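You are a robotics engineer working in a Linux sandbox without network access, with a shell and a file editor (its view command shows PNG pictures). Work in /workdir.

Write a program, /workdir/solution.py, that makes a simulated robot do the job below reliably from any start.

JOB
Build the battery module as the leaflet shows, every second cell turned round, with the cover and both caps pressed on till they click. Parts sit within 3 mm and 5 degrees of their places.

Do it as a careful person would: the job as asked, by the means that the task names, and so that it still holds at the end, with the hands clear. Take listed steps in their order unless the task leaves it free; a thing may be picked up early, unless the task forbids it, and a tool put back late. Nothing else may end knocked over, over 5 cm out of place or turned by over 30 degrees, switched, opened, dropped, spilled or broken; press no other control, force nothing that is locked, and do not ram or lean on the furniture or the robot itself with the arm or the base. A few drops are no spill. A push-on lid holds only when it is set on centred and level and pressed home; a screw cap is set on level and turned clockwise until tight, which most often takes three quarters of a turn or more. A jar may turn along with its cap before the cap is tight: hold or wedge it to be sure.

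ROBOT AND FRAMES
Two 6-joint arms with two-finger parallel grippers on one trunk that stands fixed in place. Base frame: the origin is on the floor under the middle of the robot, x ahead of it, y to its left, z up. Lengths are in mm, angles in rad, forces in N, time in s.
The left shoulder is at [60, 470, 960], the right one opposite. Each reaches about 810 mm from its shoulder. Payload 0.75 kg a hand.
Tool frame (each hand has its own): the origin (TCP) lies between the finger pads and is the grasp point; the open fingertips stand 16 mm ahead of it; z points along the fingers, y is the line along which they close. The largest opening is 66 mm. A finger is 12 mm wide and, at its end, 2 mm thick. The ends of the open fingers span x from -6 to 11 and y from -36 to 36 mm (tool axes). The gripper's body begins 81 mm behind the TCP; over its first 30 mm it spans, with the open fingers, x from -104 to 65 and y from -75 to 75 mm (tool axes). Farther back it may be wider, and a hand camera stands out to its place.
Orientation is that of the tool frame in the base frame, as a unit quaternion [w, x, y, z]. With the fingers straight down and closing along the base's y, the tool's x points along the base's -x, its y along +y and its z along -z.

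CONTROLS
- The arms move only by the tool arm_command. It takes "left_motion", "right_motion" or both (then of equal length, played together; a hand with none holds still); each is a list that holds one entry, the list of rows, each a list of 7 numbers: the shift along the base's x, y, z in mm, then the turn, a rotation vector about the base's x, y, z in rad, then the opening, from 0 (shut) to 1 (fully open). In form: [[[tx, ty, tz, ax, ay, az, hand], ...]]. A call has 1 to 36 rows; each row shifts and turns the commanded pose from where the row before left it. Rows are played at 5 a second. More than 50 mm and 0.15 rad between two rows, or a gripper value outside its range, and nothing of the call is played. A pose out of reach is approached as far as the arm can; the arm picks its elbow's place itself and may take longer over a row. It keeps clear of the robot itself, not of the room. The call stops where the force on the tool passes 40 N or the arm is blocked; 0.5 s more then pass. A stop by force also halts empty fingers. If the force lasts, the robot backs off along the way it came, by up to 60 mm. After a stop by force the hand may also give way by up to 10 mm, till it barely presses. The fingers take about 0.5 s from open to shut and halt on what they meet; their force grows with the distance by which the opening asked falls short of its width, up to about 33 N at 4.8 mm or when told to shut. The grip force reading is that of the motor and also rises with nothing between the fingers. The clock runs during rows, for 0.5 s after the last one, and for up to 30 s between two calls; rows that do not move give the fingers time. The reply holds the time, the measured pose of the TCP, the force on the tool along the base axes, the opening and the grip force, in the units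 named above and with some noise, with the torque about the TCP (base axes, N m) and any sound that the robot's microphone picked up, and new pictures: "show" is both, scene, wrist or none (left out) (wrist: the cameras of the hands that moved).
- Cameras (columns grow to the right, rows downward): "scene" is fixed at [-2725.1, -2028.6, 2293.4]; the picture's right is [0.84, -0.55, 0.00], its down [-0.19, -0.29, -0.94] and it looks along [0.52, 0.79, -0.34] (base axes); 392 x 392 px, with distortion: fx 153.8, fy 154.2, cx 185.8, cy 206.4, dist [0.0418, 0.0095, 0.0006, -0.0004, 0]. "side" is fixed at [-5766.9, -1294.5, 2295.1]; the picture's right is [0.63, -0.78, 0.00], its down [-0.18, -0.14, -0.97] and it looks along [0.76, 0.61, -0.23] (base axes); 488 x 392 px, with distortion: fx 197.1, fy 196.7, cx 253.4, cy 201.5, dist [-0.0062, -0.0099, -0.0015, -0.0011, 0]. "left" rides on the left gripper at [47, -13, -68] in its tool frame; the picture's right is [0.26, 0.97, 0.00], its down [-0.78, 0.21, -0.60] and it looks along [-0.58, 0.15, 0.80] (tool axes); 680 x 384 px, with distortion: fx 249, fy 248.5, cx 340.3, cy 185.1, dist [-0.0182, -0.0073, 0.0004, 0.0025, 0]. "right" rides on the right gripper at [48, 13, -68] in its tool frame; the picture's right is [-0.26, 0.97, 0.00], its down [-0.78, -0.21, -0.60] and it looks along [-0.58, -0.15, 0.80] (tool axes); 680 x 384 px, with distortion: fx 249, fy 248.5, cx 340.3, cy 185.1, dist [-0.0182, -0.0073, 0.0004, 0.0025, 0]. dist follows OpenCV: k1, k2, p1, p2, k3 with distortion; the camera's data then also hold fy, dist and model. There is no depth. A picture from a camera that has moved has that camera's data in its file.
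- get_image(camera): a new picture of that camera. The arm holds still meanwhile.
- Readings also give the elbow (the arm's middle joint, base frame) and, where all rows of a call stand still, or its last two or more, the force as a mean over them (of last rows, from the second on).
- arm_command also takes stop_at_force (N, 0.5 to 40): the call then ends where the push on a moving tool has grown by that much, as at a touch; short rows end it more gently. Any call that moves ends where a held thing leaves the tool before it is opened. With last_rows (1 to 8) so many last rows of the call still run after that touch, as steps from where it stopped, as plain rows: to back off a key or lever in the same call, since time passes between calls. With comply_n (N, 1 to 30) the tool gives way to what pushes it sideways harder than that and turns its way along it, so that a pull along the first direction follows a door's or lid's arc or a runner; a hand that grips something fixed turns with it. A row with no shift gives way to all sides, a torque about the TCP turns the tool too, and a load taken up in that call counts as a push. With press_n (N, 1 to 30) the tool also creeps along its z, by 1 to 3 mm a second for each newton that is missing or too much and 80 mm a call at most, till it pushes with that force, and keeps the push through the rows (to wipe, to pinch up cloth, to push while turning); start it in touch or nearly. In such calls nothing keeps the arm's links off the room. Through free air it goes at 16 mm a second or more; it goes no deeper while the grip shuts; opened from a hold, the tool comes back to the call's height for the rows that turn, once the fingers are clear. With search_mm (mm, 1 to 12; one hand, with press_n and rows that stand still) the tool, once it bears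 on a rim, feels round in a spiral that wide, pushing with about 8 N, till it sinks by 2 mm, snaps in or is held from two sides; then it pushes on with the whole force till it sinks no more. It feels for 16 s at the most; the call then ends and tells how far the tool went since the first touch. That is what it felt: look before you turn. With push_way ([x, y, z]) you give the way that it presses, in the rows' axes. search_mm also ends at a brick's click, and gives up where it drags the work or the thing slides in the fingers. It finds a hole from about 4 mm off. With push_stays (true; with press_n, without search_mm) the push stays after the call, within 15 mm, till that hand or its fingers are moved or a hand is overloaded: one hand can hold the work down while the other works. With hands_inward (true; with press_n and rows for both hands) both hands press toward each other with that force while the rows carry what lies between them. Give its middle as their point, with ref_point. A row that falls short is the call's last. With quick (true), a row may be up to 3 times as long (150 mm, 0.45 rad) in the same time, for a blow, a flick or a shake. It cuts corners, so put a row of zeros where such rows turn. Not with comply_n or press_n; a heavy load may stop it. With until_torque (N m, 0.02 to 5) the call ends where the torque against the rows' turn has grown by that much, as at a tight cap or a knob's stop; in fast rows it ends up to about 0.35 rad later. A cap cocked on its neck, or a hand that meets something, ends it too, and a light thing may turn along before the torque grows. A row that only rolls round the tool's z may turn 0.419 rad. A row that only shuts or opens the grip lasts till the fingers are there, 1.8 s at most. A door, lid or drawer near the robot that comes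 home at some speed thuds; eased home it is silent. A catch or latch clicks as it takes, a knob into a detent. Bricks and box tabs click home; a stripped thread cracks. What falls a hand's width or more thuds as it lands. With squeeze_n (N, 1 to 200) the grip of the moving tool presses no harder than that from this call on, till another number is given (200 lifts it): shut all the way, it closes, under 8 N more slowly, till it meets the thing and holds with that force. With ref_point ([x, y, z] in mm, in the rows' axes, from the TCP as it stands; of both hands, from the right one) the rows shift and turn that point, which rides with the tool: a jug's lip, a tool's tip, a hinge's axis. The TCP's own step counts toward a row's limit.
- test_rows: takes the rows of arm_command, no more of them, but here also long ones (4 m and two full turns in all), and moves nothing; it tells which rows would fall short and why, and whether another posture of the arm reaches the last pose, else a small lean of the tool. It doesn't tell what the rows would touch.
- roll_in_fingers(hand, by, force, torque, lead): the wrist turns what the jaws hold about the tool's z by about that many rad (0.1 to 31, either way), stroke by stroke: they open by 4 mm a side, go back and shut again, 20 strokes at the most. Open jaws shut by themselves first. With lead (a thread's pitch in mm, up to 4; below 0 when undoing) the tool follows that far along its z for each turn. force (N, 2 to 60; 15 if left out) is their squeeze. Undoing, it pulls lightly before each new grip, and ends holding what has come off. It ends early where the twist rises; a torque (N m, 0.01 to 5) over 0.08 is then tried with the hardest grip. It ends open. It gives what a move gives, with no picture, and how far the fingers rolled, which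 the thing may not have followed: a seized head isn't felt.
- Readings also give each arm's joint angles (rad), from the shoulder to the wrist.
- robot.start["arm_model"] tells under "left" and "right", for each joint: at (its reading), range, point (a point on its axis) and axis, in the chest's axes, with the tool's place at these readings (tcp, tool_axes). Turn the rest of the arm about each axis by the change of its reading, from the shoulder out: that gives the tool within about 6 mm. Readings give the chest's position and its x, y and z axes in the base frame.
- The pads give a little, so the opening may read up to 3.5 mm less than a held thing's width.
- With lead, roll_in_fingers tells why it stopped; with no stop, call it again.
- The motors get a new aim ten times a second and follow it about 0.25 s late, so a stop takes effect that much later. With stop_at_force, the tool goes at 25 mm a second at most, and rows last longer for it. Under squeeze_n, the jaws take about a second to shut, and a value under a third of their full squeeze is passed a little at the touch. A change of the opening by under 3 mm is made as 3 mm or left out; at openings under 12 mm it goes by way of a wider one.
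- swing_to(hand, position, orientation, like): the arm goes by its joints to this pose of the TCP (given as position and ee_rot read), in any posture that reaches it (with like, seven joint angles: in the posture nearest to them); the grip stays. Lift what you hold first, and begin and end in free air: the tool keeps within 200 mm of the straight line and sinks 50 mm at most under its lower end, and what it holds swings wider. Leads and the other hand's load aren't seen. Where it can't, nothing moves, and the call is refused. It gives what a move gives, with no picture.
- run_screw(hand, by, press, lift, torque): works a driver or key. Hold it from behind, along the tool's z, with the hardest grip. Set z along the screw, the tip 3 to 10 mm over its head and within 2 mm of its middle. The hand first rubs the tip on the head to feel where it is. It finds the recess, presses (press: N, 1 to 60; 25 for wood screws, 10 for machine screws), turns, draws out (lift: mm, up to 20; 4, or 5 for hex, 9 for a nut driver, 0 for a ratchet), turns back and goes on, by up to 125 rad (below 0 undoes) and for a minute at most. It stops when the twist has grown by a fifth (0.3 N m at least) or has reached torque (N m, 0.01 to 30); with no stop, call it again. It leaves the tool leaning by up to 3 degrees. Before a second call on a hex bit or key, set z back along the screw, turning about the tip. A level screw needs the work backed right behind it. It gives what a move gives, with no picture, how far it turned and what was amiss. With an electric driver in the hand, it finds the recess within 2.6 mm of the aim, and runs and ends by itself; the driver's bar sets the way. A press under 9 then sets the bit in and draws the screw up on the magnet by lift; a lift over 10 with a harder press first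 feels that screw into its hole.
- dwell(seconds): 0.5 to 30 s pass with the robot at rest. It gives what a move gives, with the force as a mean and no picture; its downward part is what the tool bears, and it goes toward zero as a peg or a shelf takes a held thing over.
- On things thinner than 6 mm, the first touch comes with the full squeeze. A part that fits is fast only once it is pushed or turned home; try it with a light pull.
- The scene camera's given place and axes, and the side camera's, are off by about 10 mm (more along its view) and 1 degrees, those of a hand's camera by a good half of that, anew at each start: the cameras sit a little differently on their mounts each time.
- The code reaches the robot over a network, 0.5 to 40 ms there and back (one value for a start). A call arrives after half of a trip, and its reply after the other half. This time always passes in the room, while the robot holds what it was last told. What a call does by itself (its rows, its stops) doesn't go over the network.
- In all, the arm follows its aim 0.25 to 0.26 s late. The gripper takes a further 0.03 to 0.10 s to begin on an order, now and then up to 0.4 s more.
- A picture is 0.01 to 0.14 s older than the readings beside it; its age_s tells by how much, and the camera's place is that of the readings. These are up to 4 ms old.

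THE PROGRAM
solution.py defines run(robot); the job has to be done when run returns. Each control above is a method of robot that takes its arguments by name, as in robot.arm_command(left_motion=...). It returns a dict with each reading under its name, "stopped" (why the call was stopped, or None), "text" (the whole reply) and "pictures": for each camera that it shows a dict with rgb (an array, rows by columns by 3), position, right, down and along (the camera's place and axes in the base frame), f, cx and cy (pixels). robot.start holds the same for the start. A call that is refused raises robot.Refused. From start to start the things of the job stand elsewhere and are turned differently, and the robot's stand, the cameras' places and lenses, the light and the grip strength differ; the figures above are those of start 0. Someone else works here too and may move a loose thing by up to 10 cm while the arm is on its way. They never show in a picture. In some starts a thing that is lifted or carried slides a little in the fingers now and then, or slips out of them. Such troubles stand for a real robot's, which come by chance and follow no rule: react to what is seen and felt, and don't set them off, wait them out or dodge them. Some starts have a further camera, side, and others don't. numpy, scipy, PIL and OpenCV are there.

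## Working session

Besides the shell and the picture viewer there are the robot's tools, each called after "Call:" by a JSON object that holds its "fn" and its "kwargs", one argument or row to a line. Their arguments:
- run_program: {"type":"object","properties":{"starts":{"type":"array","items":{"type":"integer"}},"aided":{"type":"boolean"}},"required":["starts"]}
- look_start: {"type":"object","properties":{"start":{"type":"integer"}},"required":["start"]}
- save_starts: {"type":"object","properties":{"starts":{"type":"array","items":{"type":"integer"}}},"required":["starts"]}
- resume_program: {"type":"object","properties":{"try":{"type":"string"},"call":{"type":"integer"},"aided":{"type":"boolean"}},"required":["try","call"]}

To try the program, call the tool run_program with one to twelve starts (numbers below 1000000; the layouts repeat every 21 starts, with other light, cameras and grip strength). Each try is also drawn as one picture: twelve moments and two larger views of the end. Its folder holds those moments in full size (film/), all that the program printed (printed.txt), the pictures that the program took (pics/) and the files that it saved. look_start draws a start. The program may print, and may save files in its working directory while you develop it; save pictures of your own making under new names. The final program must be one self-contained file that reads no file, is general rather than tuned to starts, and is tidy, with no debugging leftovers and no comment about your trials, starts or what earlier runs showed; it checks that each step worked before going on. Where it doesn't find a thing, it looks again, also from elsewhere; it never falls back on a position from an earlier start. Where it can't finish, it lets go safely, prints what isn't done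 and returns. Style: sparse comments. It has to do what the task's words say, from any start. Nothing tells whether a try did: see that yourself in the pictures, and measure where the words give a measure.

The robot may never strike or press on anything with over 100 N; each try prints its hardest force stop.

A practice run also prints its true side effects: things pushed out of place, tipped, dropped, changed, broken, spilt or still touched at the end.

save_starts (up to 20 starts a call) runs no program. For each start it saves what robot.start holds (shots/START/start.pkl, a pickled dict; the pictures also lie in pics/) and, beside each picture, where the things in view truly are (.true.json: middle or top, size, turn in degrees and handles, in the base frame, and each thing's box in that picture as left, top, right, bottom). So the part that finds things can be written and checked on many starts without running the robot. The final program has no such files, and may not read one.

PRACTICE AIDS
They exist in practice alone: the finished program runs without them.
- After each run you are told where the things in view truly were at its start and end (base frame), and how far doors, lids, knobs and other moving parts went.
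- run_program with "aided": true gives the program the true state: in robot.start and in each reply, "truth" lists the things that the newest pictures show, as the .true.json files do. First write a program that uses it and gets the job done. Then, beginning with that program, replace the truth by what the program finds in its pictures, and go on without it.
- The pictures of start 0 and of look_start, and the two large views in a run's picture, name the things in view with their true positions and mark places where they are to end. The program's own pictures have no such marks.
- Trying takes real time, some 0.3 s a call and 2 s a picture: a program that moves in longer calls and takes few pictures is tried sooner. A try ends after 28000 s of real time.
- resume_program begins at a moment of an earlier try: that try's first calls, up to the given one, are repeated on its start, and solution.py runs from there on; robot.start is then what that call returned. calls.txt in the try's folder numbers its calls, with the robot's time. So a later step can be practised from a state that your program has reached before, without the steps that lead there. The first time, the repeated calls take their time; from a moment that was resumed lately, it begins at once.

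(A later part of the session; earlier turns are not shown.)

```bash
cd /workdir; cat src/i_job.py
```

```text
# ---------------------------------------------------------------- the job

# Where the left hand surveys the table from: x, y, z, heading and tilt in degrees. The right hand mirrors it.
SURVEY = [(270, 560, 1040, 0, -15), (290, 330, 1040, -5, -20), (290, 110, 1030, -15, -10), (440, 90, 1000, -40, 0),
          (470, 250, 1010, 20, -10), (500, 480, 1020, -10, -10), (420, 330, 1020, -100, -20)]
PARKED = (310, 500, 1030, 0, 0)
SEATED = np.diag([0.8, 0.5, 0.8, 0.015, 0.03, 0.015]) ** 2
SLIPPED = np.diag([3, 0.5, 3, 0.02, 0.1, 0.02]) ** 2
ADRIFT = np.diag([5, 5, 5, 0.15, 0.15, 0.15]) ** 2
ASKEW = np.diag([2, 2, 2, 0.1, 0.1, 0.1]) ** 2
SLIPS = [(0, 0), (0, 5), (0, 8), (0, 11)] + [(s * angle, 2) for angle in (0.25, 0.5, 0.75, 1.0) for s in (1, -1)]
IN_SEAT = (1, 1, 1.2, 0.02, 0.02, 0.02)
PECKS, ATTEMPTS = 8, 20
FORCES = (7, 12, 16, 20, 23, 26, 28, 30, 32, 34)


class Held:
    """A part between the fingers, with its pose in the tool frame."""

    def __init__(self, kind, pose, width, firm):
        self.kind, self.shape, self.pose, self.width, self.firm = kind, SHAPES[kind], pose, width, bool(firm)
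        self.weight, self.setbacks = WEIGHT.get(kind, 0.0), 0


def posture(arm, x, y, z, heading, tilt):
    s = np.sign(SHOULDER[arm.side][1])
    return arm.joints(frame((x, s * y, z), tool_down(np.radians(s * heading), np.radians(tilt))))


class Job:
    def __init__(self, robot):
        self.arms = [Arm(robot, side) for side in SHOULDER]
        self.world, self.steps = World(self.arms), leaflet_steps()
        self.misses, self.eyes, self.planner, self.active = [], [], None, self.arms[0]

    # ------------------------------------------------------------ moving and looking

    def travel(self, arm, q, look=False, without=()):
        for other in self.arms:
            if other is not arm and norm(other.tool()[:3, 3] - other.pose(posture(other, *PARKED))[:3, 3]) > 60:
                self.park(other)
        self.active = arm
        self.move(arm, q, look, without)

    def move(self, arm, q, look=False, without=()):
        legs = route(self.world, arm, arm.q, q, arm.held, arm.width, without)
        if legs is None:
            raise Trouble("no clear way")
        self.glide(arm, legs, 28 if arm.held else 42, learn=0.3, look=look)

    def glide(self, arm, legs, speed, **options):
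        if not arm.glide(legs, speed, **options):
            raise Trouble(arm.reply["stopped"] or "out of reach")
        if arm.held and not arm.holds():
            raise Trouble(f"the {arm.held.kind} slipped out")

    def park(self, arm):
        self.move(arm, posture(arm, *PARKED))

    def shift(self, arm, T, speed=12, **options):
        self.glide(arm, [straight(arm, arm.tool(), T, arm.weight())], speed, **options)

    def see(self, arm):
        view = arm.view()
        self.world.observe(arm, view)
        view.bare, self.eyes = self.world.map(arm, view), self.eyes[-3:] + [view.pose[:3, 3]]
        snap(view, self.world.scene(arm, view), "see")  # DBG
        return view

    def survey(self):
        views = []
        for arm in self.arms:
            arm.swing(posture(arm, *PARKED))
        for arm in self.arms:
            for spot in SURVEY:
                if arm.glide([np.linspace(arm.q, posture(arm, *spot), 20)], learn=0.3, look=True):
                    views.append((arm, arm.view()))
            arm.glide([np.linspace(arm.q, posture(arm, *PARKED), 20)], learn=0.3)
        self.world.take_stock(views)

    def look_at(self, point, distances, earlier=(), without=()):
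        """Takes a picture of the point, from a side other than the earlier places of the camera."""
        options = [(cost + sum(4 * max(1 - norm(eye - e) / 130, 0) for e in earlier) + 0.7 * (arm is not self.active), arm, q)
                   for arm in self.arms for cost, q, eye in viewpoints(self.world, arm, point, distances, without)]
        for _, arm, q in sorted(options, key=lambda o: o[0])[:8]:
            if route(self.world, arm, arm.q, q, None, arm.width) is not None:
                self.travel(arm, q)
                arm.grip(OPEN, 3, look=True)
                return self.see(arm)

    def hunt(self, kind, looks=14):
        """Looks for a lacking part: round its last place, where the mat has been hidden, and then all over."""
        world, eyes, count = self.world, [], len(self.world.all(kind))
        odds = 1 + 60.0 * cv2.erode(np.uint8(world.mat < 1), np.ones((3, 3)))
        if kind in world.lost:
            odds += 200 * np.exp(-(norm(world.grid - world.lost[kind]) / 110) ** 2)
        spots = frame(np.dstack([world.grid, np.full(odds.shape, TABLE + 5)]).reshape(-1, 3))
        odds *= world.table & (clearance(spots, np.zeros((1, 4)), solids(world), False).reshape(odds.shape) > 12)
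        odds /= 1 + (np.min([norm(world.grid - p[:2]) for p in SHOULDER.values()], 0) / 720) ** 24
        for look in range(looks):
            if look == 3:
                world.fallen.add(kind)
            spot = world.grid.reshape(-1, 2)[cv2.blur(odds, (31, 31)).argmax()]
            view = self.look_at(np.r_[spot, TABLE + 10], (230, 320, 420), eyes)
            dbg("hunt", kind, spot, view is not None)  # DBG
            odds *= 1 - 0.6 * np.exp(-(norm(world.grid - spot) / 120) ** 2)
            if view:
                eyes.append(view.pose[:3, 3])
                odds[view.bare] *= 0.1
            if len(world.all(kind)) > count:
                return True
        return False

    def lose(self, kind, pose):
        """Notes where a part has got away, and looks for it there."""
        self.world.fallen.add(kind)
        self.world.lost[kind] = apply(pose, SHAPES[kind].middle)[:2]
        if kind in self.world.lacking():
            with suppress(Trouble):
                self.hunt(kind, 4)

    # ------------------------------------------------------------ picking

    def shunned(self, arm, thing):
        G = grasps(thing.kind)
        costs = np.zeros(len(G.cost))
        for a, T in self.misses:
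            costs += 2.5 * (a is arm) * (np.abs((thing.pose @ G.pose - T) * (100, 100, 100, 1)).max((1, 2)) < 25)
        return costs

    def hover(self, arm, T):
        """A posture drawn back from this tool pose, so that the camera shows what the fingers were at."""
        for back, up in ((45, 12), (35, 22), (60, 30), (20, 25), (0, 30)):
            q = arm.joints(within_reach(arm, shifted(T @ frame((0, 0, -back)), up * UP)))
            if room(arm, q[None], hand_balls(OPEN), solids(self.world))[0] > 4 and route(self.world, arm, arm.q, q, None, arm.width):
                return q

    def fetch(self, step):
        things = [thing for thing in self.world.all(step.kind) if thing.loose]
        things = [thing for thing in things if norm((thing.pose - step.place(self.world))[:2, 3]) < 60] or things
        self.planner, G = Planner(self.world, step), grasps(step.kind)
        lying = [thing for thing in things if thing.kind in WEIGHT and not thing.upright()]
        picks = self.planner.picks([thing for thing in things if thing not in lying or thing.pose[2, 2] > 0.5], self.shunned)
        plans = itertools.chain([plan for plan in picks if plan.thing not in lying or G.firm[plan.grasp]][:24],
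                                *(itertools.islice(raisings(self.world, thing, self.shunned), 12) for thing in lying))
        for plan in plans:
            arm, pose, tipping = plan.arm, G.pose[plan.grasp], plan.goal.ndim == 3
            T = plan.thing.pose @ planar(0, 0, 0, plan.tweak.skew) @ pose
            held, q = Held(step.kind, inv(pose), G.width[plan.grasp], G.firm[plan.grasp]), arm.joints(T)
            if tipping:
                held.weight /= 2
            elif (plan.thing.on_mat() and arm.overload(q, held.weight) > 0.3
                  and not retreat(self.world, arm, q, held, [plan.thing], RESERVE)):
                continue
            hover = self.hover(arm, T)
            if hover is None:
                continue
            dbg("pick", step.name, arm.side, plan.thing.pose[:3, 3], "cost %.1f" % plan.cost, plan.tweak[1:3], plan.final, "tilt %.0f" % np.degrees(np.arccos(min(-T[2, 2], 1))), held.width, "over %.1f q2 %.2f" % (arm.overload(q, held.weight), q[2]), "" if plan.thing.upright() else "LYING")  # DBG
            expected = plan.thing.pose
            if self.grasp(plan, held, hover):
                if tipping:
                    self.tip(arm, plan.thing.pose @ inv(expected) @ plan.goal)
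                else:
                    self.lift(arm, plan.tweak.skew)
                self.misses.pop()
            return
        for thing in things:
            self.look_at(thing.middle(), (170, 250), self.eyes, [thing])
        if not any(thing in self.world.things and self.coax(thing) for thing in things):
            raise Trouble(f"no way to pick the {step.kind}")

    def coax(self, thing):
        """Slides a part that can't be gripped where it lies to a better spot, if there is a way."""
        for arm, T, d in itertools.islice(drags(self.world, thing), 8):
            above, low = arm.joints(shifted(T, 20 * UP)), shifted(T, -6 * UP)
            if route(self.world, arm, arm.q, above, None, 0) is not None:
                dbg("coax", arm.side, T[:3, 3], d, np.degrees(np.arccos(-T[2, 2])))  # DBG
                arm.grip(0, 3)
                self.travel(arm, above)
                self.world.remove(thing)
                with suppress(Trouble):
                    self.shift(arm, low, 5)
                    self.glide(arm, [straight(arm, low, shifted(low, d))], 10)
                dbg("coaxed", (arm.tool() - T)[:3, 3], arm.force)  # DBG
                self.shift(arm, shifted(arm.tool(), 40 * UP))
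                self.lose(thing.kind, shifted(thing.pose, d))
                return True

    def grasp(self, plan, held, hover):
        """Closes the fingers on a part, unless a close look shows it to be elsewhere."""
        arm, thing = plan.arm, plan.thing
        before, opening = thing.pose, min(held.width + 2 * plan.tweak.spare, OPEN)
        self.travel(arm, hover)
        arm.anchor()
        arm.grip(OPEN, 3, look=True)
        view = self.see(arm)
        pose = thing.pose @ planar(0, 0, 0, plan.tweak.skew)
        T = pose @ inv(held.pose)
        if thing not in self.world.things or norm((thing.pose - before)[:3, 3]) > 12:
            dbg("moved")  # DBG
            return False
        self.misses.append((arm, T))
        if thing not in view.measured:
            self.refind(arm, view, thing)
            raise Trouble(f"the {thing.kind} does not show as expected")
        if room(arm, arm.joints(T[None]), hand_balls(opening), solids(self.world, [thing]))[0] < 0:
            raise Trouble(f"something is in the way of the {thing.kind}")
        pad = frame(apply(T, PAD), turn(2, np.arctan2(T[1, 1], T[0, 1])))
        arm.grip(opening, 2)
        over = arm.joints(shifted(T, 18 * UP))
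        leg = straight(arm, arm.tool(), arm.pose(over))
        if room(arm, leg, hand_balls(arm.width), solids(self.world)).min() > 3:
            self.glide(arm, [leg], 14, learn=0.3)
        else:
            self.move(arm, over)
        arm.settle(shifted(pad, 18 * UP), inv(T) @ pad, (2.5, 2.5, 3, 0.03, 0.03, 0.03), 3)
        self.shift(arm, T, 8)
        arm.settle(pad, inv(T) @ pad, (1.5, 1.5, 1.2, 0.03, 0.03, 0.03), 5)
        if norm(arm.error(pad, inv(T) @ pad)[:3]) > 8:
            raise Trouble(f"the hand does not get to the {thing.kind}")
        if thing.kind == "separator" and held.width > 15 and not thing.upright():
            arm.dip(4)
        dbg("at pick", arm.error(pad, inv(T) @ pad))  # DBG
        arm.grip(0, 6)
        dbg("width", arm.width, arm.error(pad, inv(T) @ pad))  # DBG
        if not max(held.width - 4.5, 0.6) < arm.width < held.width + 9:
            arm.grip(max(opening, arm.width + 8))
            self.shift(arm, shifted(arm.tool(), 35 * UP))
            self.world.remove(thing)
            self.lose(thing.kind, thing.pose)
            raise Trouble(f"missed the {thing.kind}")
        held.pose = inv(arm.tool()) @ pose
        held.pose[1, 3] -= apply(held.pose @ inv(pose), pad[:3, 3])[1]
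        held.pose = inv(unspun(held.kind, inv(held.pose[None]))[0])
        self.world.remove(thing)
        arm.held, held.width = held, max(held.width, arm.width)
        return True

    def refind(self, arm, view, thing):
        """Allows for a part having been nudged; if it still does not fit, here or from elsewhere, it is searched for."""
        self.world.remove(thing)
        thing = self.world.add(Thing(thing.kind, thing.pose, NUDGED))
        if self.world.measure(arm, view, thing):
            self.misses.pop()
            return self.world.adjust(2)
        view = self.look_at(thing.middle(), (170, 250), self.eyes, [thing])
        if view and thing not in view.measured:
            self.world.remove(thing)
            self.lose(thing.kind, thing.pose)

    def lift(self, arm, skew):
        held = arm.held
        if arm.overload(arm.q, held.weight) > 0.3 or not held.firm:
            self.draw_in(arm)
        if held.firm:
            self.shift(arm, shifted(arm.tool(), 40 * UP), 10, look=True)
            self.check_grip(arm, 1, [held.pose @ planar(0, 0, 0, -share * skew) for share in (1, 0.5) if skew])

    def tip(self, arm, poses):
        """Leads a fallen part through these poses, with its edge on the table, and lets go."""
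        try:
            self.glide(arm, [arm.joints(poses @ inv(arm.held.pose))], 10)
            dbg("tipped", arm.error(poses[-1], arm.held.pose))  # DBG
            self.world.add(Thing(arm.held.kind, at_rest(arm.held.shape, poses[-1]), ROUGHLY))
        finally:
            self.world.lost[arm.held.kind] = (arm.tool() @ arm.held.pose)[:2, 3]
            self.release(arm, 8)
        self.shift(arm, shifted(arm.tool(), 35 * UP))

    def draw_in(self, arm):
        legs = retreat(self.world, arm, arm.q, arm.held)
        if legs is None:
            raise Trouble(f"no room to draw the {arm.held.kind} in")
        dbg("draw in", [len(l) for l in legs], "aside %.2f" % (legs[1][-1] - legs[1][0])[0], arm.q[1:3], legs[3][-1, 1:3])  # DBG
        if legs[1][0, 0] != legs[1][-1, 0] or len(legs[2]) > 3:
            self.glide(arm, legs[:3], 14)
        self.glide(arm, legs[3:], 10, dragging=True)
        dbg("drawn", log(inv(arm.pose(legs[3][-1]) @ arm.held.pose) @ arm.tool() @ arm.held.pose), arm.force)  # DBG

    def check_grip(self, arm, firm=0.25, guesses=()):
        """Measures how the part sits in the fingers. Only a clearly better fit counts as a slip."""
        view, held = arm.view(), arm.held
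        view.pose = arm.pose(view.q) @ arm.mount
        others, A = self.world.scene(arm, view)[:-1], adjoint(inv(frame(-PAD) @ held.pose))
        expected = inv(arm.mount) @ held.pose  # DBG
        poses = [frame(PAD - slide * arm.tool()[2, :3], turn(1, angle)) @ frame(-PAD) @ held.pose for angle, slide in SLIPS]

        def fit(pose, spread, reaches=(24, 12, 6, 3, 3)):
< truncated lines 289-331 >
...m(error[3:]) < 0.2:
                arm.play([], look=True)
                return self.insert(arm, step, plan)
            above = postures(arm, shifted(plan.goal, height * UP)[None] @ inv(held.pose))[0]
            if route(self.world, arm, arm.q, above, held, arm.width) is not None:
                dbg("place", step.name, plan.goal[:3, 3], "cost %.1f" % plan.cost, plan.lift, plan.final, "over %.1f q2 %.2f" % (arm.overload(above, held.weight), above[2]))  # DBG
                self.travel(arm, above, look=True)
                checkpoint(self, "above")  # DBG
                return self.insert(arm, step, plan) if plan.final else self.set_down(arm, plan.goal)
            if arm.overload(arm.q, held.weight) > RESERVE:
                break
        if arm.overload(arm.q, held.weight) and retreat(self.world, arm, arm.q, held):
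            return self.draw_in(arm)
        if held.setbacks < 2:
            raise Trouble(f"no way to place the {held.kind}")
        self.put_away(arm)

    def headroom(self, arm):
        """How far the hand can go straight down before it or its load meets something."""
        depths = np.arange(0, 300, 2.0)
        gaps = clearance(shifted(arm.tool(), -depths[:, None] * UP), hand_balls(arm.width, arm.held), solids(self.world))
        return depths[np.r_[gaps[1:] < min(gaps[0] - 0.5, 0), True].argmax()]

    def put_away(self, arm):
        """Sets the held part down on the table: right below if that is free, else at the nearest place in reach."""
        held, T = arm.held, arm.tool() @ arm.held.pose
        if underside(held.shape, T) - self.headroom(arm) < 5 and self.world.on_table(T[None, :2, 3])[0]:
            return self.stand(arm, ROUGHLY)
        places = np.vstack([staging_places(self.world, held.kind, rest, solids(self.world))
                            for rest in {UPRIGHT, *LAYS.get(held.kind, [])}])
        above = arm.joints(shifted(places, 15 * UP) @ inv(held.pose))
        costs = strain(above) + 0.01 * norm((places - T)[:, :2, 3]) + 9 * norm((places - T)[:, 2, :3])
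        for k in np.argsort(costs)[:20]:
            if route(self.world, arm, arm.q, above[k], held, arm.width) is not None:
                self.travel(arm, above[k], look=True)
                return self.set_down(arm, places[k])
        raise Trouble(f"nowhere to put the {held.kind}")

    def set_down(self, arm, place):
        held, over = arm.held, shifted(place, 7 * UP)
        try:
            self.check_grip(arm)
        except Trouble:
            self.world.fallen.add(held.kind)
        self.shift(arm, over @ inv(held.pose), 8, learn=0.3)
        level = frame(apply(over, held.shape.middle))
        arm.settle(level, held.pose @ inv(over) @ level, (6, 6, 3, 0.02, 0.02, 0.08), 4)
        self.stand(arm, NEARBY)

    def stand(self, arm, spread):
        """Lowers the part that is held just over the table onto it, and lets go."""
        held = arm.held
        self.shift(arm, shifted(arm.tool(), -(underside(held.shape, arm.tool() @ held.pose) + 2) * UP), 4)
        thing = Thing(held.kind, at_rest(held.shape, arm.tool() @ held.pose), spread)
        dbg("set down", log(arm.tool() @ held.pose))  # DBG
        self.release(arm, 8)
        if not self.world.add(thing).upright() or held.kind == "separator" or held.setbacks:
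            self.world.fallen.add(held.kind)
            thing.spotted = np.inf
        self.shift(arm, shifted(arm.tool(), 35 * UP))

    def release(self, arm, spare):
        arm.grip(arm.held.width + 2 * spare, 4)
        arm.held = None

    def loosen(self):
        """Allows for the module having given a little."""
        self.world.renew(self.world.all("case")[0])
        for step in self.steps:
            step.thing = step.thing and self.world.renew(step.thing)

    def expect(self, step, pose):
        self.world.remove(step.thing)
        step.thing = None
        self.loosen()
        step.thing = self.world.add(Thing(step.kind, pose, IN_SEAT, loose=False))

    def pass_gate(self, arm, goal, gate):
        """Pecks at the likeliest spot that is left till the part sinks in, and tells where that was."""
        held, spots = arm.held, np.stack(np.mgrid[-4:4.1:0.5, -4:4.1:0.5], -1).reshape(-1, 2)
        height, play, size = gate.height, np.array([gate.x, gate.y]), held.shape.high - held.shape.low
        chance = 1 / (1 + norm(spots) ** 2 / 4) ** 2
        fits = np.exp(-(((spots[:, None] - spots) / play) ** 2).sum(2) / 1.5)
        middle = shifted(goal, height * UP) @ frame((0, gate.shift, 0), turn(0, gate.lean))
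        for peck in range(PECKS):
            lean = 0.015 + 0.006 * peck * (arm.overload(arm.q, held.weight) > 0)
            tolerance = np.r_[0.55 * play, 1.5, lean, lean, 0.8 * play.min() / size[:2].max() if held.shape.turns else 0.3]
            spot = frame(np.r_[spots[(fits @ chance).argmax()], 0])
            arc = arm.jacobian(arm.q, middle[:3, 3])[:3, 1]
            self.shift(arm, shifted(middle @ spot, 4 * arc / arc[2]) @ inv(held.pose), 8)
            ok = arm.settle(shifted(middle @ spot, 3 * arc / arc[2]), held.pose, tolerance, 6)
            before = arm.error(middle, held.pose)
            arm.dip(before[2] + 7)
            after = arm.error(middle, held.pose)
            if gate.snug and after[2] > -gate.drop:
                dbg("snug", after)  # DBG
                arm.dip(14)
                after = arm.error(middle, held.pose)
            dbg("gate", height, spot[:2, 3], ok, before, after)  # DBG
            if after[2] < -gate.drop + 0.6 * peck * gate.snug or gate.snug and peck == 4:
                return goal @ spot
            chance *= 1 - 0.85 * fits[norm(spots - before[:2] + before[2] * arc[:2] @ middle[:2, :2] / arc[2]).argmin()]
            self.shift(arm, shifted(arm.tool(), (4 - after[2]) * UP), 4, look=True)
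            self.check_grip(arm)
        raise Trouble(f"the {held.kind} does not go in")

    def insert(self, arm, step, plan):
        held, own = arm.held, inv(step.seat(self.world)) @ plan.goal
        self.check_grip(arm)
        self.see(arm)
        goal = step.seat(self.world) @ own
        for gate in step.gates:
            if plan.lift < gate.height < arm.error(goal, held.pose)[2] + gate.drop:
                goal = self.pass_gate(arm, goal, gate)
        if step.kind in CLICKING:
            goal = shifted(goal, max(arm.error(goal, held.pose)[2], 0) * UP)
        elif arm.error(goal, held.pose)[2] > plan.lift + 1:
            self.shift(arm, shifted(goal, plan.lift * UP) @ inv(held.pose), 6)
        dbg("end", arm.error(goal, held.pose), arm.force)  # DBG
        self.release(arm, 3)
        self.expect(step, goal @ frame(R=inv(own)[:3, :3] @ turn(2, np.arctan2(own[1, 0], own[0, 0]))))
        T = arm.tool()
        self.shift(arm, shifted(T, 25 * UP))
        hover = self.hover(arm, T)
        if hover is not None:
            self.move(arm, hover)
            arm.grip(OPEN, 3, look=True)
            self.see(arm)
        dbg("placed", step.thing.seen, step.offset(self.world), true(step))  # DBG

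    # ------------------------------------------------------------ pressing and checking

    def clicked(self):
        return any(arm.snaps for arm in self.arms)

    def press(self, step):
        """Presses straight down on a part's top, harder and harder, and tells whether it is heard or felt to be home."""
        if step.kind in CLICKING and self.clicked():
            return True
        seat = step.seat(self.world)
        goal = frame(np.r_[(seat if step.kind in SMALL else step.thing.pose)[:2, 3], seat[2, 3] + TOPS[step.kind]])
        proud = max(step.offset(self.world)[2], 0)
        for arm, T, tip in pokes(self.world, goal[:3, 3], [step.thing], self.active)[:8]:
            above = arm.joints(shifted(T, (proud + 20) * UP))
            if route(self.world, arm, arm.q, above, None, arm.width) is not None:
                break
        else:
            raise Trouble(f"no way to press the {step.kind}")
        self.travel(arm, above)
        arm.grip(0, 3)
        held = inv(T) @ goal
        self.shift(arm, shifted(T, (proud + 7) * UP), 8)
        arm.settle(shifted(goal, (proud + 6) * UP), held, (1.2, 1.2, 2.5, 0.04, 0.04, 0.1), 6)
        for _ in range(3):
            height = arm.error(goal, held)[2]
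            arm.dip(min(height + 4, 14))
            if height < 10:
                break
        q, touch = arm.q, arm.error(goal, held)
        dbg("touch", arm.side, np.degrees(np.arccos(-T[2, 2])), touch)  # DBG
        for force in FORCES:
            pressed = arm.lean(q, tip, force)
            now = arm.error(goal, held)
            dbg("lean", force, now[:3], arm.force)  # DBG
            down = self.clicked() if step.kind in CLICKING else now[2] < 1.5 or force >= HARDEST[step.kind]
            if down or not pressed or norm((now - touch)[:2]) > 6:
                break
        arm.lean(q, tip, 0)
        home = self.clicked() if step.kind in CLICKING else abs(now[2]) < 2.3
        self.expect(step, shifted(seat, (not home) * max(now[2], 0) * UP))
        self.shift(arm, shifted(arm.tool(), 25 * UP))
        return home

    def inspect(self, step):
        """Looks at a part in the module, from several sides if need be, and tells whether it is in its place."""
        eyes = []
        while True:
            distance, angle, _ = step.offset(self.world)
            if step.thing.seen and not step.thing.stray and step.thing.favour >= 0 and distance < 2.7 and angle < 0.07:
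                return True
            if len(eyes) == 3:
                return False
            view = self.look_at(apply(step.thing.pose, TOPS[step.kind] * UP), (120, 160), eyes, [step.thing])
            eyes.append(view.pose[:3, 3] if view else np.zeros(3))
            dbg("inspect", step.thing.seen, step.offset(self.world), true(step))  # DBG

    def locate(self, step):
        """Searches round its seat for a part that is not as expected, and tells whether it was found."""
        thing, seat = step.thing, step.seat(self.world)
        view = self.look_at(apply(seat, TOPS[step.kind] * UP), (160, 200), self.eyes, [thing])
        if view is None:
            return False
        others, middle = self.world.scene(self.active, view, thing), frame(thing.shape.middle)
        starts = [shifted(seat, height * UP) @ middle @ frame(R=turn(axis, tilt)) @ inv(middle)
                  for height in (0, step.gates[-1].height) for axis, tilt in ((0, 0), (0, 0.3), (0, -0.3), (1, 0.3), (1, -0.3))]
        fits = [view.fit(thing.shape, inv(view.pose) @ start, ADRIFT, others, (24, 12, 6, 3, 3)) for start in starts]
        best = max(filter(None, fits), key=lambda fit: fit.match, default=None)
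        dbg("locate", best and (best.match, log(inv(seat) @ view.pose @ best.pose)))  # DBG
        if best is None or best.match < 0.72:
            return False
        self.expect(step, view.pose @ best.pose)
        return self.world.measure(self.active, view, step.thing)

    def finish(self, step):
        """Sees a part home. One that will not go home is left to be picked up again."""
        found = False
        for attempt in range(4):
            felt = (attempt > 0 or step.kind in CLICKING + ("link",)) and self.press(step)
            shown = self.inspect(step)
            if step.kind == "cell" and step.thing.favour < -8:
                found = True
                break
            step.done = felt or shown and step.kind not in CLICKING
            if step.done:
                return
            found = self.locate(step)
            distance, angle, proud = step.offset(self.world)
            if found and (distance ** 2 - proud ** 2 > 3.5 ** 2 or angle > 0.15) or not found and attempt:
                break
        pose = step.thing.pose @ (HALF_TURN if step.thing.favour < -8 else frame())
        dbg("UNDO", found)  # DBG
        self.world.remove(step.thing)
        step.thing = None
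        if found:
            self.world.add(Thing(step.kind, pose, IN_SEAT))
        self.lose(step.kind, pose)

    def recover(self, step):
        """Notes a setback, and where a part has left the fingers."""
        for arm in self.arms:
            held = arm.held
            if held and arm.holds():
                held.setbacks += 1
                arm.anchor()
            elif held:
                T, arm.held = arm.tool() @ held.pose, None
                dbg("DROPPED", held.kind, T[:3, 3])  # DBG
                if norm((T - step.place(self.world))[:2, 3]) < 15:
                    self.expect(step, step.seat(self.world))
                else:
                    self.lose(held.kind, T)
            if not arm.held and room(arm, arm.q[None], hand_balls(arm.width), solids(self.world))[0] < 4:
                with suppress(Trouble):
                    self.shift(arm, shifted(arm.tool(), 35 * UP))

    def find(self, step):
        """Makes sure that the case and a part for this step are found."""
        for kind in ("case", step.kind):
            if not any(thing.loose or kind == "case" for thing in self.world.all(kind)) and not self.hunt(kind):
                raise Stuck(f"no {kind} found")

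    def achieve(self, step):
        for arm in self.arms:
            arm.snaps = 0
        for _ in range(ATTEMPTS):
            checkpoint(self, step.name)  # DBG
            carrier = next((arm for arm in self.arms if arm.held), None)
            try:
                if carrier:
                    self.unload(carrier, step)
                elif step.thing:
                    self.finish(step)
                else:
                    self.find(step)
                    self.fetch(step)
            except Trouble as trouble:
                dbg("TROUBLE", str(trouble)[:100])  # DBG
                self.recover(step)
            if step.done:
                return
        raise Stuck(f"the {step.name} does not get into its place")

    def leave(self):
        """Lets go of what is still held, as low down as can be, and takes the hands away."""
        for arm in sorted(self.arms, key=lambda arm: arm is not self.active):
            if arm.held:
                with suppress(Trouble):
                    self.put_away(arm)
            if arm.held:
                with suppress(Trouble):
                    self.shift(arm, shifted(arm.tool(), -self.headroom(arm) * UP), 4)
                self.release(arm, 8)
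            for _ in range(3):
                with suppress(Trouble):
                    self.park(arm)
                    break
                with suppress(Trouble):
                    self.shift(arm, shifted(arm.tool(), 50 * UP))


def run(robot):
    job = Job(robot)
    try:
        job.survey()
        for step in job.steps:
            job.achieve(step)
    except (Stuck, Trouble, np.linalg.LinAlgError) as reason:
        print("Stopped:", reason)
    job.leave()
    undone = [step.name for step in job.steps if not step.done]
    print("Not done: " + ", ".join(undone) if undone else "The battery module is built.")
```

```bash
cd /workdir; sed -n 286,334p src/i_job.py; cat src/f_world.py
```

```text
        poses = [frame(PAD - slide * arm.tool()[2, :3], turn(1, angle)) @ frame(-PAD) @ held.pose for angle, slide in SLIPS]

        def fit(pose, spread, reaches=(24, 12, 6, 3, 3)):
            return view.fit(held.shape, inv(arm.mount) @ pose, A @ spread @ A.T, others, reaches)

        edge_on = held.kind == "separator" and held.width < 15
        if edge_on:  # its colour then tells more than its edges
            k = np.argmin([view.misfit(inv(arm.mount) @ pose, others) * (1 + 2 * abs(angle)) + 100 * (slide > 0) + 100 * (angle != 0)
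                           for pose, (angle, slide) in zip(poses, SLIPS)])
            held.pose, firm = poses[k], 1 if k else firm
            guesses = [(poses[k], SLIPPED, 0.92)] if SLIPS[k][0] else [(pose, SEATED, 0.92) for pose in poses[:4]]
        else:
            guesses = [(pose, ASKEW, 0.92) for pose in guesses]
            guesses += [(pose, SLIPPED, 0.92 if abs(angle) < 0.6 else 0.65) for pose, (angle, _) in zip(poses, SLIPS)]
        best = fit(held.pose, SEATED * firm ** 2, (10, 5, 3) if firm > 0.5 else (3,))
        small = held.kind in SMALL
        bar = (1.2 * best.match + 0.05 if small else best.match + 0.07) if best else 0
        fewest = max(30, 1.3 * best.hits if best and small else 0)
        if small and firm < 0.5 and best and best.match < 0.85:  # a busy background would lead it astray
            best = best._replace(pose=inv(arm.mount) @ held.pose)
        for pose, spread, limit in guesses:
            other = bar < limit and fit(pose, spread)
            if other and other.match > bar and other.hits > fewest:
                dbg("slip?", best and best.match, other.match)  # DBG
                best, bar = other, other.match + 0.02
        dbg("grip", best and (best.match, best.hits, log(inv(expected) @ best.pose)), arm.width)  # DBG
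        snap(view, [(held.shape, best.pose if best else expected)] + others, "grip")  # DBG
        if best and best.match > 0.4:
            held.pose = arm.mount @ best.pose
        elif not edge_on:
            raise Trouble(f"the {held.kind} does not show in the fingers")

    # ------------------------------------------------------------ placing

    def unload(self, arm, step):
        held = arm.held
        if not held.firm:
            return self.stand(arm, ROUGHLY)
        if held.setbacks >= (5 if held.kind == "separator" else 3):
            return self.put_away(arm)
        if held.setbacks and underside(held.shape, arm.tool() @ held.pose) < 3:
            self.lift(arm, 0)
        skip = held.setbacks // 2
        for plan in itertools.chain(itertools.islice(self.planner.places(arm), skip, 12), itertools.islice(self.planner.places(arm), skip)):
            height, error = step.gates[0].height + 20 if plan.final else 15, arm.error(plan.goal, held.pose)
            if plan.final and norm(error[:2]) < 10 and error[2] < height - 10 and norm(error[3:]) < 0.2:
                arm.play([], look=True)
                return self.insert(arm, step, plan)
            above = postures(arm, shifted(plan.goal, height * UP)[None] @ inv(held.pose))[0]
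# ---------------------------------------------------------------- what is where

Sighting = namedtuple("Sighting", "arm q thing pose information gradient")
ARM_SPREAD = np.array([5, 5, 5, 0.012, 0.012, 0.004, 0.015, 0.015, 0.015, 0.05, 0.05, 0.05,
                       0.7, 0.7, 0.7, 0.005, 0.005, 0.005])
ON_TABLE = np.array([300, 300, 0.1, 0.001, 0.001, 3])
TUMBLED = np.array([30, 30, 12, 0.3, 0.3, 0.3])
NEARBY = np.array([3, 3, 0.1, 0.001, 0.001, 0.05])
NUDGED = np.array([3, 3, 0.3, 0.02, 0.02, 0.05])
ROUGHLY = np.array([15, 15, 0.1, 0.001, 0.001, 0.5])
NOISE = np.diag(np.array([0.25, 0.25, 0.3, 0.003, 0.003, 0.002]) ** 2)
PLAY = np.diag(np.array([0.5, 0.5, 0.1, 0.001, 0.001, 0.005]) ** 2)
MAP_STEP = 5.0


class Thing:
    """A part at rest. Once it has moved, a new Thing stands for it."""

    def __init__(self, kind, pose, spread=ON_TABLE, loose=True):
        self.kind, self.shape, self.loose = kind, SHAPES[kind], loose
        self.pose = self.anchor = pose
        self.prior = np.diag(np.asarray(spread, float) ** -2.0)
        if loose:
            A = np.kron(np.eye(2), pose[:3, :3])
            self.prior = A.T @ self.prior @ A
        self.prior[5, 5] += 1e5 * (self.shape.turns == 0)
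        self.index, self.seen, self.favour, self.stray = None, 0.0, 0.0, False
        self.start, self.spotted = None, 0.0  # its first fit, and from how far away its way of lying was told

    def upright(self):
        return self.pose[2, 2] > 0.98

    def on_mat(self):
        return underside(self.shape, self.pose) < 9

    def middle(self):
        return apply(self.pose, self.shape.middle)


def trial(view, kind, pose, spread, others):
    """How well a part that lies about here fits the picture, and that part."""
    shape, close = SHAPES[kind], norm(pose[:3, 3] - view.pose[:3, 3]) < 200
    limits = np.linalg.inv(Thing(kind, pose, np.minimum(spread, TUMBLED / 2) + NOISE.diagonal() ** 0.5).prior)
    reaches = (24, 12, 6, 3, 3) if kind not in SMALL else (12, 6, 3, 3) if close else (6, 3, 3)
    fit = view.fit(shape, inv(view.pose) @ pose, limits, others, reaches)
    if fit is None or fit.hits < 20 or underside(shape, view.pose @ fit.pose) < -6:
        return 0.0, None
    thing = Thing(kind, view.pose @ fit.pose if spread is TUMBLED else pose, spread)
    thing.start, thing.spotted = fit.pose, norm(apply(fit.pose, shape.middle))
    shown, alike, _ = view.agreement([(shape, fit.pose)] + others)
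    return fit.match * min(alike + 0.1, 1) * min(shown + 0.6, 1) + 0.1 - 0.06 * (spread is TUMBLED), thing


def way_of_lying(view, merit, cap, others):
    """The cap at this spot, lying in the way that its shading suggests, and how well it fits."""
    shape, options = cap.shape, [(9.0, merit, cap)]
    x, y, _ = apply(view.pose @ cap.start, shape.middle)
    window = view.window(shape, cap.start, 12)
    for rest in [UPRIGHT] + FALLS[cap.kind]:
        for yaw in np.arange(8 if rest.degrees == 90 else 1) * np.pi / 4:
            fits, other = trial(view, cap.kind, planar(x, y, 0, yaw) @ rest_pose(cap.kind, rest), ON_TABLE, others)
            if fits > 0.58:
                options.append((view.unlikeness([(shape, other.start)] + others, *window) - fits / 2, max(fits, merit), other))
    return min(options, key=lambda option: option[0])[1:]


class World:
    def __init__(self, arms):
        self.arms, self.things, self.past, self.sightings = arms, [], [], []
        self.covariance = np.diag(np.tile(ARM_SPREAD, len(arms)) ** 2)
        self.settled = 0
        self.grid = np.stack(np.meshgrid(*(np.arange(*AREA[:, k], MAP_STEP) for k in (0, 1)), indexing="ij"), -1)
        self.mat = np.zeros(self.grid.shape[:2])
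        self.table, self.boards, self.lost, self.fallen = None, [], {}, set()

    def add(self, thing):
        thing.index = len(self.covariance)
        self.covariance = np.pad(self.covariance, (0, 6))
        self.covariance[-6:, -6:] = np.linalg.inv(thing.prior)
        self.things.append(thing)
        return thing

    def remove(self, thing):
        if thing in self.things:
            self.things.remove(thing)
            self.past.append(thing)

    def renew(self, thing):
        self.remove(thing)
        own = slice(thing.index, thing.index + 6)
        fresh = Thing(thing.kind, thing.pose, loose=thing.loose)
        fresh.prior, fresh.seen, fresh.favour = np.linalg.inv(self.covariance[own, own] + PLAY), thing.seen, thing.favour
        return self.add(fresh)

    def all(self, kind):
        return [thing for thing in self.things if thing.kind == kind]

    def lacking(self):
        """The kinds of which a part has not been found."""
        have = [t.kind for t in self.things] + [arm.held.kind for arm in self.arms if arm.held]
        if "stand" not in have and "separator" not in have:
            return [k for k in KINDS if have.count(k) < KINDS[k][0] and k not in ("stand", "separator")]
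        return [k for k in KINDS if have.count(k) < KINDS[k][0] and k != "rack"]

    def linearise(self, arm, q, pose):
        """A pose as the camera has it, and how that changes with the arm's errors."""
        tool, base = arm.pose(q), arm.base()
        J = np.c_[adjoint(base), arm.jacobian(q, np.zeros(3)), adjoint(tool)]
        first = 18 * self.arms.index(arm)
        return inv(tool @ arm.mount) @ pose, -adjoint(inv(pose)) @ J, np.arange(first, first + 18)

    def adjust(self, rounds):
        """Bundle adjustment of the arms' errors and the things' poses."""
        things = self.things + self.past
        for _ in range(rounds):
            H, g = np.zeros_like(self.covariance), np.zeros(len(self.covariance))
            for i, arm in enumerate(self.arms):
                own = np.arange(18 * i, 18 * i + 18)
                H[own, own], g[own] = ARM_SPREAD ** -2.0, -arm.errors * ARM_SPREAD ** -2.0
            for thing in things:
                own = slice(thing.index, thing.index + 6)
                H[own, own], g[own] = thing.prior, thing.prior @ log(inv(thing.pose) @ thing.anchor)
            for i, s in enumerate(self.sightings):
                pose, J, columns = self.linearise(s.arm, s.q, s.thing.pose)
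                J, columns = np.c_[J, np.eye(6)], np.r_[columns, s.thing.index + np.arange(6)]
                r = log(inv(pose) @ s.pose) + s.gradient
                w = 1 / (1 + r @ s.information @ r / 30) if i < self.settled else 1
                H[np.ix_(columns, columns)] += w * J.T @ s.information @ J
                g[columns] += w * J.T @ s.information @ r
            self.covariance, self.settled = np.linalg.inv(H), len(self.sightings)
            step = self.covariance @ g
            for i, arm in enumerate(self.arms):
                arm.errors = arm.errors + step[18 * i:18 * i + 18]
            for thing in things:
                thing.pose = thing.pose @ exp(step[thing.index:thing.index + 6])

    def scene(self, arm, view, without=None):
        items = [(t.shape, inv(view.pose) @ t.pose) for t in self.things if t is not without]
        return items + ([(arm.held.shape, inv(arm.mount) @ arm.held.pose)] if arm.held else [])

    def measure(self, arm, view, thing, start=None):
        """Fits a thing to the picture and keeps the sighting if it is good."""
        expected, J, columns = self.linearise(arm, view.q, thing.pose)
        J, columns = np.c_[J, np.eye(6)], np.r_[columns, thing.index + np.arange(6)]
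        spread = 2 * J @ self.covariance[np.ix_(columns, columns)] @ J.T + 4 * NOISE
        doubt = np.sqrt(np.trace(spread[:3, :3])) * view.focal[0] / norm(apply(expected, thing.shape.middle))
        reaches = (7, 3, 3) if start is not None else (5, 3) if doubt < 2 else (10, 5, 3) if doubt < 6 else (24, 12, 6, 3)
        others = self.scene(arm, view, thing)
        fit = view.fit(thing.shape, expected, spread, others, reaches, start)
        if fit is None or fit.match < 0.55 or fit.hits < 12:
            return False
        shown, alike, _ = view.agreement([(thing.shape, fit.pose)] + others)
        if thing.kind == "separator" and not thing.loose:  # only its thin top shows
            thing.stray |= view.stray(fit.pose, others) > 25
            alike += 0.4 * (fit.match > 0.75)
        if shown < 0.08 * thing.loose or alike + max(fit.match - 0.75, 0) * (fit.hits > 40) < 0.6:
            return False
        H = fit.information / 2
        soft = np.linalg.solve(np.eye(6) + H @ NOISE, H)
        offset = np.linalg.solve(H + 1e-3 * np.linalg.inv(spread), fit.gradient / 2)
        self.sightings.append(Sighting(arm, view.q, thing, fit.pose, (soft + soft.T) / 2, offset))
        thing.seen += fit.match * min(shown, 0.8)
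        if thing.kind in ("cell", "cover"):
            thing.favour += view.favour([(thing.shape, fit.pose)] + others)
        view.measured[thing] = fit.match
        return True

    def observe(self, arm, view, kinds=KINDS):
        """Checks the known things against a picture, and searches it for those that are lacking."""
        view.pose = arm.pose(view.q) @ arm.mount
        gone = []
        for thing in sorted(self.things, key=lambda t: -norm(t.shape.high - t.shape.low)):
            items = [(thing.shape, inv(view.pose) @ thing.pose)] + self.scene(arm, view, thing)
            shown, alike, bare = view.agreement(items)
            if shown < (0.1 if thing.loose else 0.02) or norm(items[0][1][:3, 3]) > 620 or thing in view.measured:
                continue
            before = self.covariance[18 * self.arms.index(arm) + 11, 18 * self.arms.index(arm) + 11]
            if self.measure(arm, view, thing):
                if before > 0.01 ** 2:
                    self.adjust(2)
                    view.pose = arm.pose(view.q) @ arm.mount
            elif shown > 0.45 and (bare > 0.3 or thing.seen < 0.6) and thing.loose:
                gone.append(thing)
        for thing in gone:
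            self.remove(thing)
            self.lost[thing.kind] = thing.middle()[:2]
        if self.settled < len(self.sightings):
            self.adjust(2)
        view.pose = arm.pose(view.q) @ arm.mount
        for kind in self.lacking():
            if kind in kinds:
                self.discover(arm, view, kind)
        for thing in list(view.measured):
            if thing.loose and thing.kind in FALLS and norm(thing.middle() - view.pose[:3, 3]) < 0.7 * thing.spotted:
                self.reconsider(arm, view, thing)
        for thing in [t for t in self.things if t.loose and t.favour < -8]:
            self.remove(thing)
            self.measure(arm, view, self.add(Thing(thing.kind, thing.pose @ HALF_TURN, NEARBY)))

    def reconsider(self, arm, view, thing):
        """Tells anew, from a closer view, in which way a part lies."""
        self.things.remove(thing)
        count = len(self.things)
        self.discover(arm, view, thing.kind)
        for other in self.things[count:count + 1]:
            if norm(other.middle() - thing.middle()) < 40:
                thing.spotted, turned = other.spotted, other.pose[:3, 2] @ thing.pose[:3, 2] < 0.95
                if turned and (view.measured[other] > view.measured[thing] or not thing.shape.turns):
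                    return self.past.append(thing)
                self.remove(other)
        self.things.append(thing)

    def take_stock(self, views):
        """Searches the pictures for the large parts first, since bits of them can pass for small ones."""
        for kinds in (("case", "rack", "cover", "cell"), KINDS):
            for arm, view in views:
                self.observe(arm, view, kinds)
        for arm, view in views:
            self.map(arm, view)
        self.chart()

    def unexplained(self, arm, view, by_colour=False):
        """The pixels that no known thing covers, or also those where it has another colour."""
        _, index, faces = view.draw(self.scene(arm, view), (0, 0), view.size, 1)
        covered = (index > 0) & (SUITS[faces[index, 1].astype(int), view.hues] > 0.3 if by_colour else True)
        return view.free & (cv2.dilate(np.uint8(covered), np.ones((3, 3), np.uint8)) == 0)

    def tumbled(self, arm, view, kind, free):
        """Parts in any pose, each fitted both as lying on the table and as leaning, with how well they fit."""
        others = self.scene(arm, view)
        found = [trial(view, kind, pose, spread, others)
                 for rest in [UPRIGHT] + FALLS.get(kind, []) for _, pose in search(view, free, kind, rest)[:3]
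                 for spread in [ON_TABLE] * (rest.height is None) + [TUMBLED] * (kind not in SMALL)]
        found = [(merit, thing) for merit, thing in found if merit > 0.55]
        if SHAPES[kind].turns:
            return found
        return [way_of_lying(view, merit, thing, others) for merit, thing in found
                if all(merit >= other or norm(thing.middle() - rival.middle()) > 20 for other, rival in found)]

    def discover(self, arm, view, kind):
        free = self.unexplained(arm, view, kind in self.fallen)
        found = [(2, Thing(kind, stand.pose @ T)) for stand in self.all("stand") for T in RACK if kind == "separator"]
        if kind in self.fallen:
            found += self.tumbled(arm, view, kind, free)
        else:
            found += [(quality, Thing(kind, pose, loose=kind != "case")) for quality, pose in search(view, free, kind)]
        for quality, thing in sorted(found, key=lambda f: -f[0]):
            if quality < 0.74 or kind not in self.lacking():
                return
            parts, pose = [thing], thing.pose
            if kind in SMALL and not on_mat(view, free, SHAPES[kind], pose):
                continue
            if kind == "rack":
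                parts = [Thing("stand", pose)] + [Thing("separator", pose @ T) for T in RACK]
                fit = view.fit(SHAPES[kind], inv(view.pose) @ pose, np.diag([10, 10, 5, 0.03, 0.03, 0.1]) ** 2,
                               self.scene(arm, view), (10, 5, 3))
                if fit is None or fit.match < 0.6:
                    continue
                for part in parts:
                    part.start = fit.pose @ inv(pose) @ part.pose
            if any(norm((t.middle() - p.middle())[:2]) < 22 for t in self.things for p in parts if t.kind != "stand"):
                continue
            for part in parts:
                self.add(part)
            if sum(self.measure(arm, view, p, inv(view.pose) @ p.pose if p.start is None else p.start) for p in parts) > len(parts) / 2:
                self.adjust(2)
                view.pose = arm.pose(view.q) @ arm.mount
            else:
                del self.things[-len(parts):], self.sightings[self.settled:]
                self.covariance = self.covariance[:parts[0].index, :parts[0].index]

    def map(self, arm, view):
        """Tallies where the bare mat shows, and tells where it does from close by."""
        P = apply(inv(view.pose), np.dstack([self.grid, np.full(self.mat.shape, TABLE)]))
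        u = np.rint(view.pixel(P)).astype(int)
        inside = (P[..., 2] > 40) & (norm(P) < 750) & ((u >= 0) & (u < view.size)).all(-1)
        x, y = u[inside].T
        tally = np.zeros(self.mat.shape)
        tally[inside] = self.unexplained(arm, view)[y, x] * np.where(view.hues[y, x] == GREEN, 1, -0.5)
        self.mat += tally
        return (tally > 0) & (norm(P) < 480)

    def on_table(self, points):
        return self.table[tuple(np.clip((points - AREA[0]) // MAP_STEP, 0, np.array(self.table.shape) - 1).astype(int).T)]

    def chart(self):
        """Finds the table's outline, and takes what else stands on it for a board that leans back."""
        outline = np.zeros(self.mat.shape, np.uint8)
        cv2.fillConvexPoly(outline, cv2.convexHull(cv2.findNonZero(cv2.erode(np.uint8(self.mat >= 1), np.ones((3, 3))))), 1)
        self.table = outline > 0
        other = cv2.morphologyEx(np.uint8((self.mat < -0.9) & self.table), cv2.MORPH_OPEN, np.ones((7, 25), np.uint8))
        count, labels = cv2.connectedComponents(other)
        self.boards = []
        for label in range(1, count):
            columns = np.flatnonzero((labels == label).any(0))
            x, y = self.grid[(labels == label)[:, columns].argmax(0), columns].T
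            inner = slice(len(x) // 6, len(x) - len(x) // 6)
            slope, foot = np.polyfit(y[inner] - y.mean(), x[inner], 1)
            if np.ptp(y) > 250 and abs(slope) < 0.6 and foot > 450:
                pose = planar(foot - 5, y.mean(), TABLE, -np.arctan(slope)) @ frame(R=turn(1, 0.4))
                self.boards.append((pose, np.array([[(0, 200), (-np.ptp(y) / 2, np.ptp(y) / 2), (0, 310)]])))
                self.table &= labels != label
```

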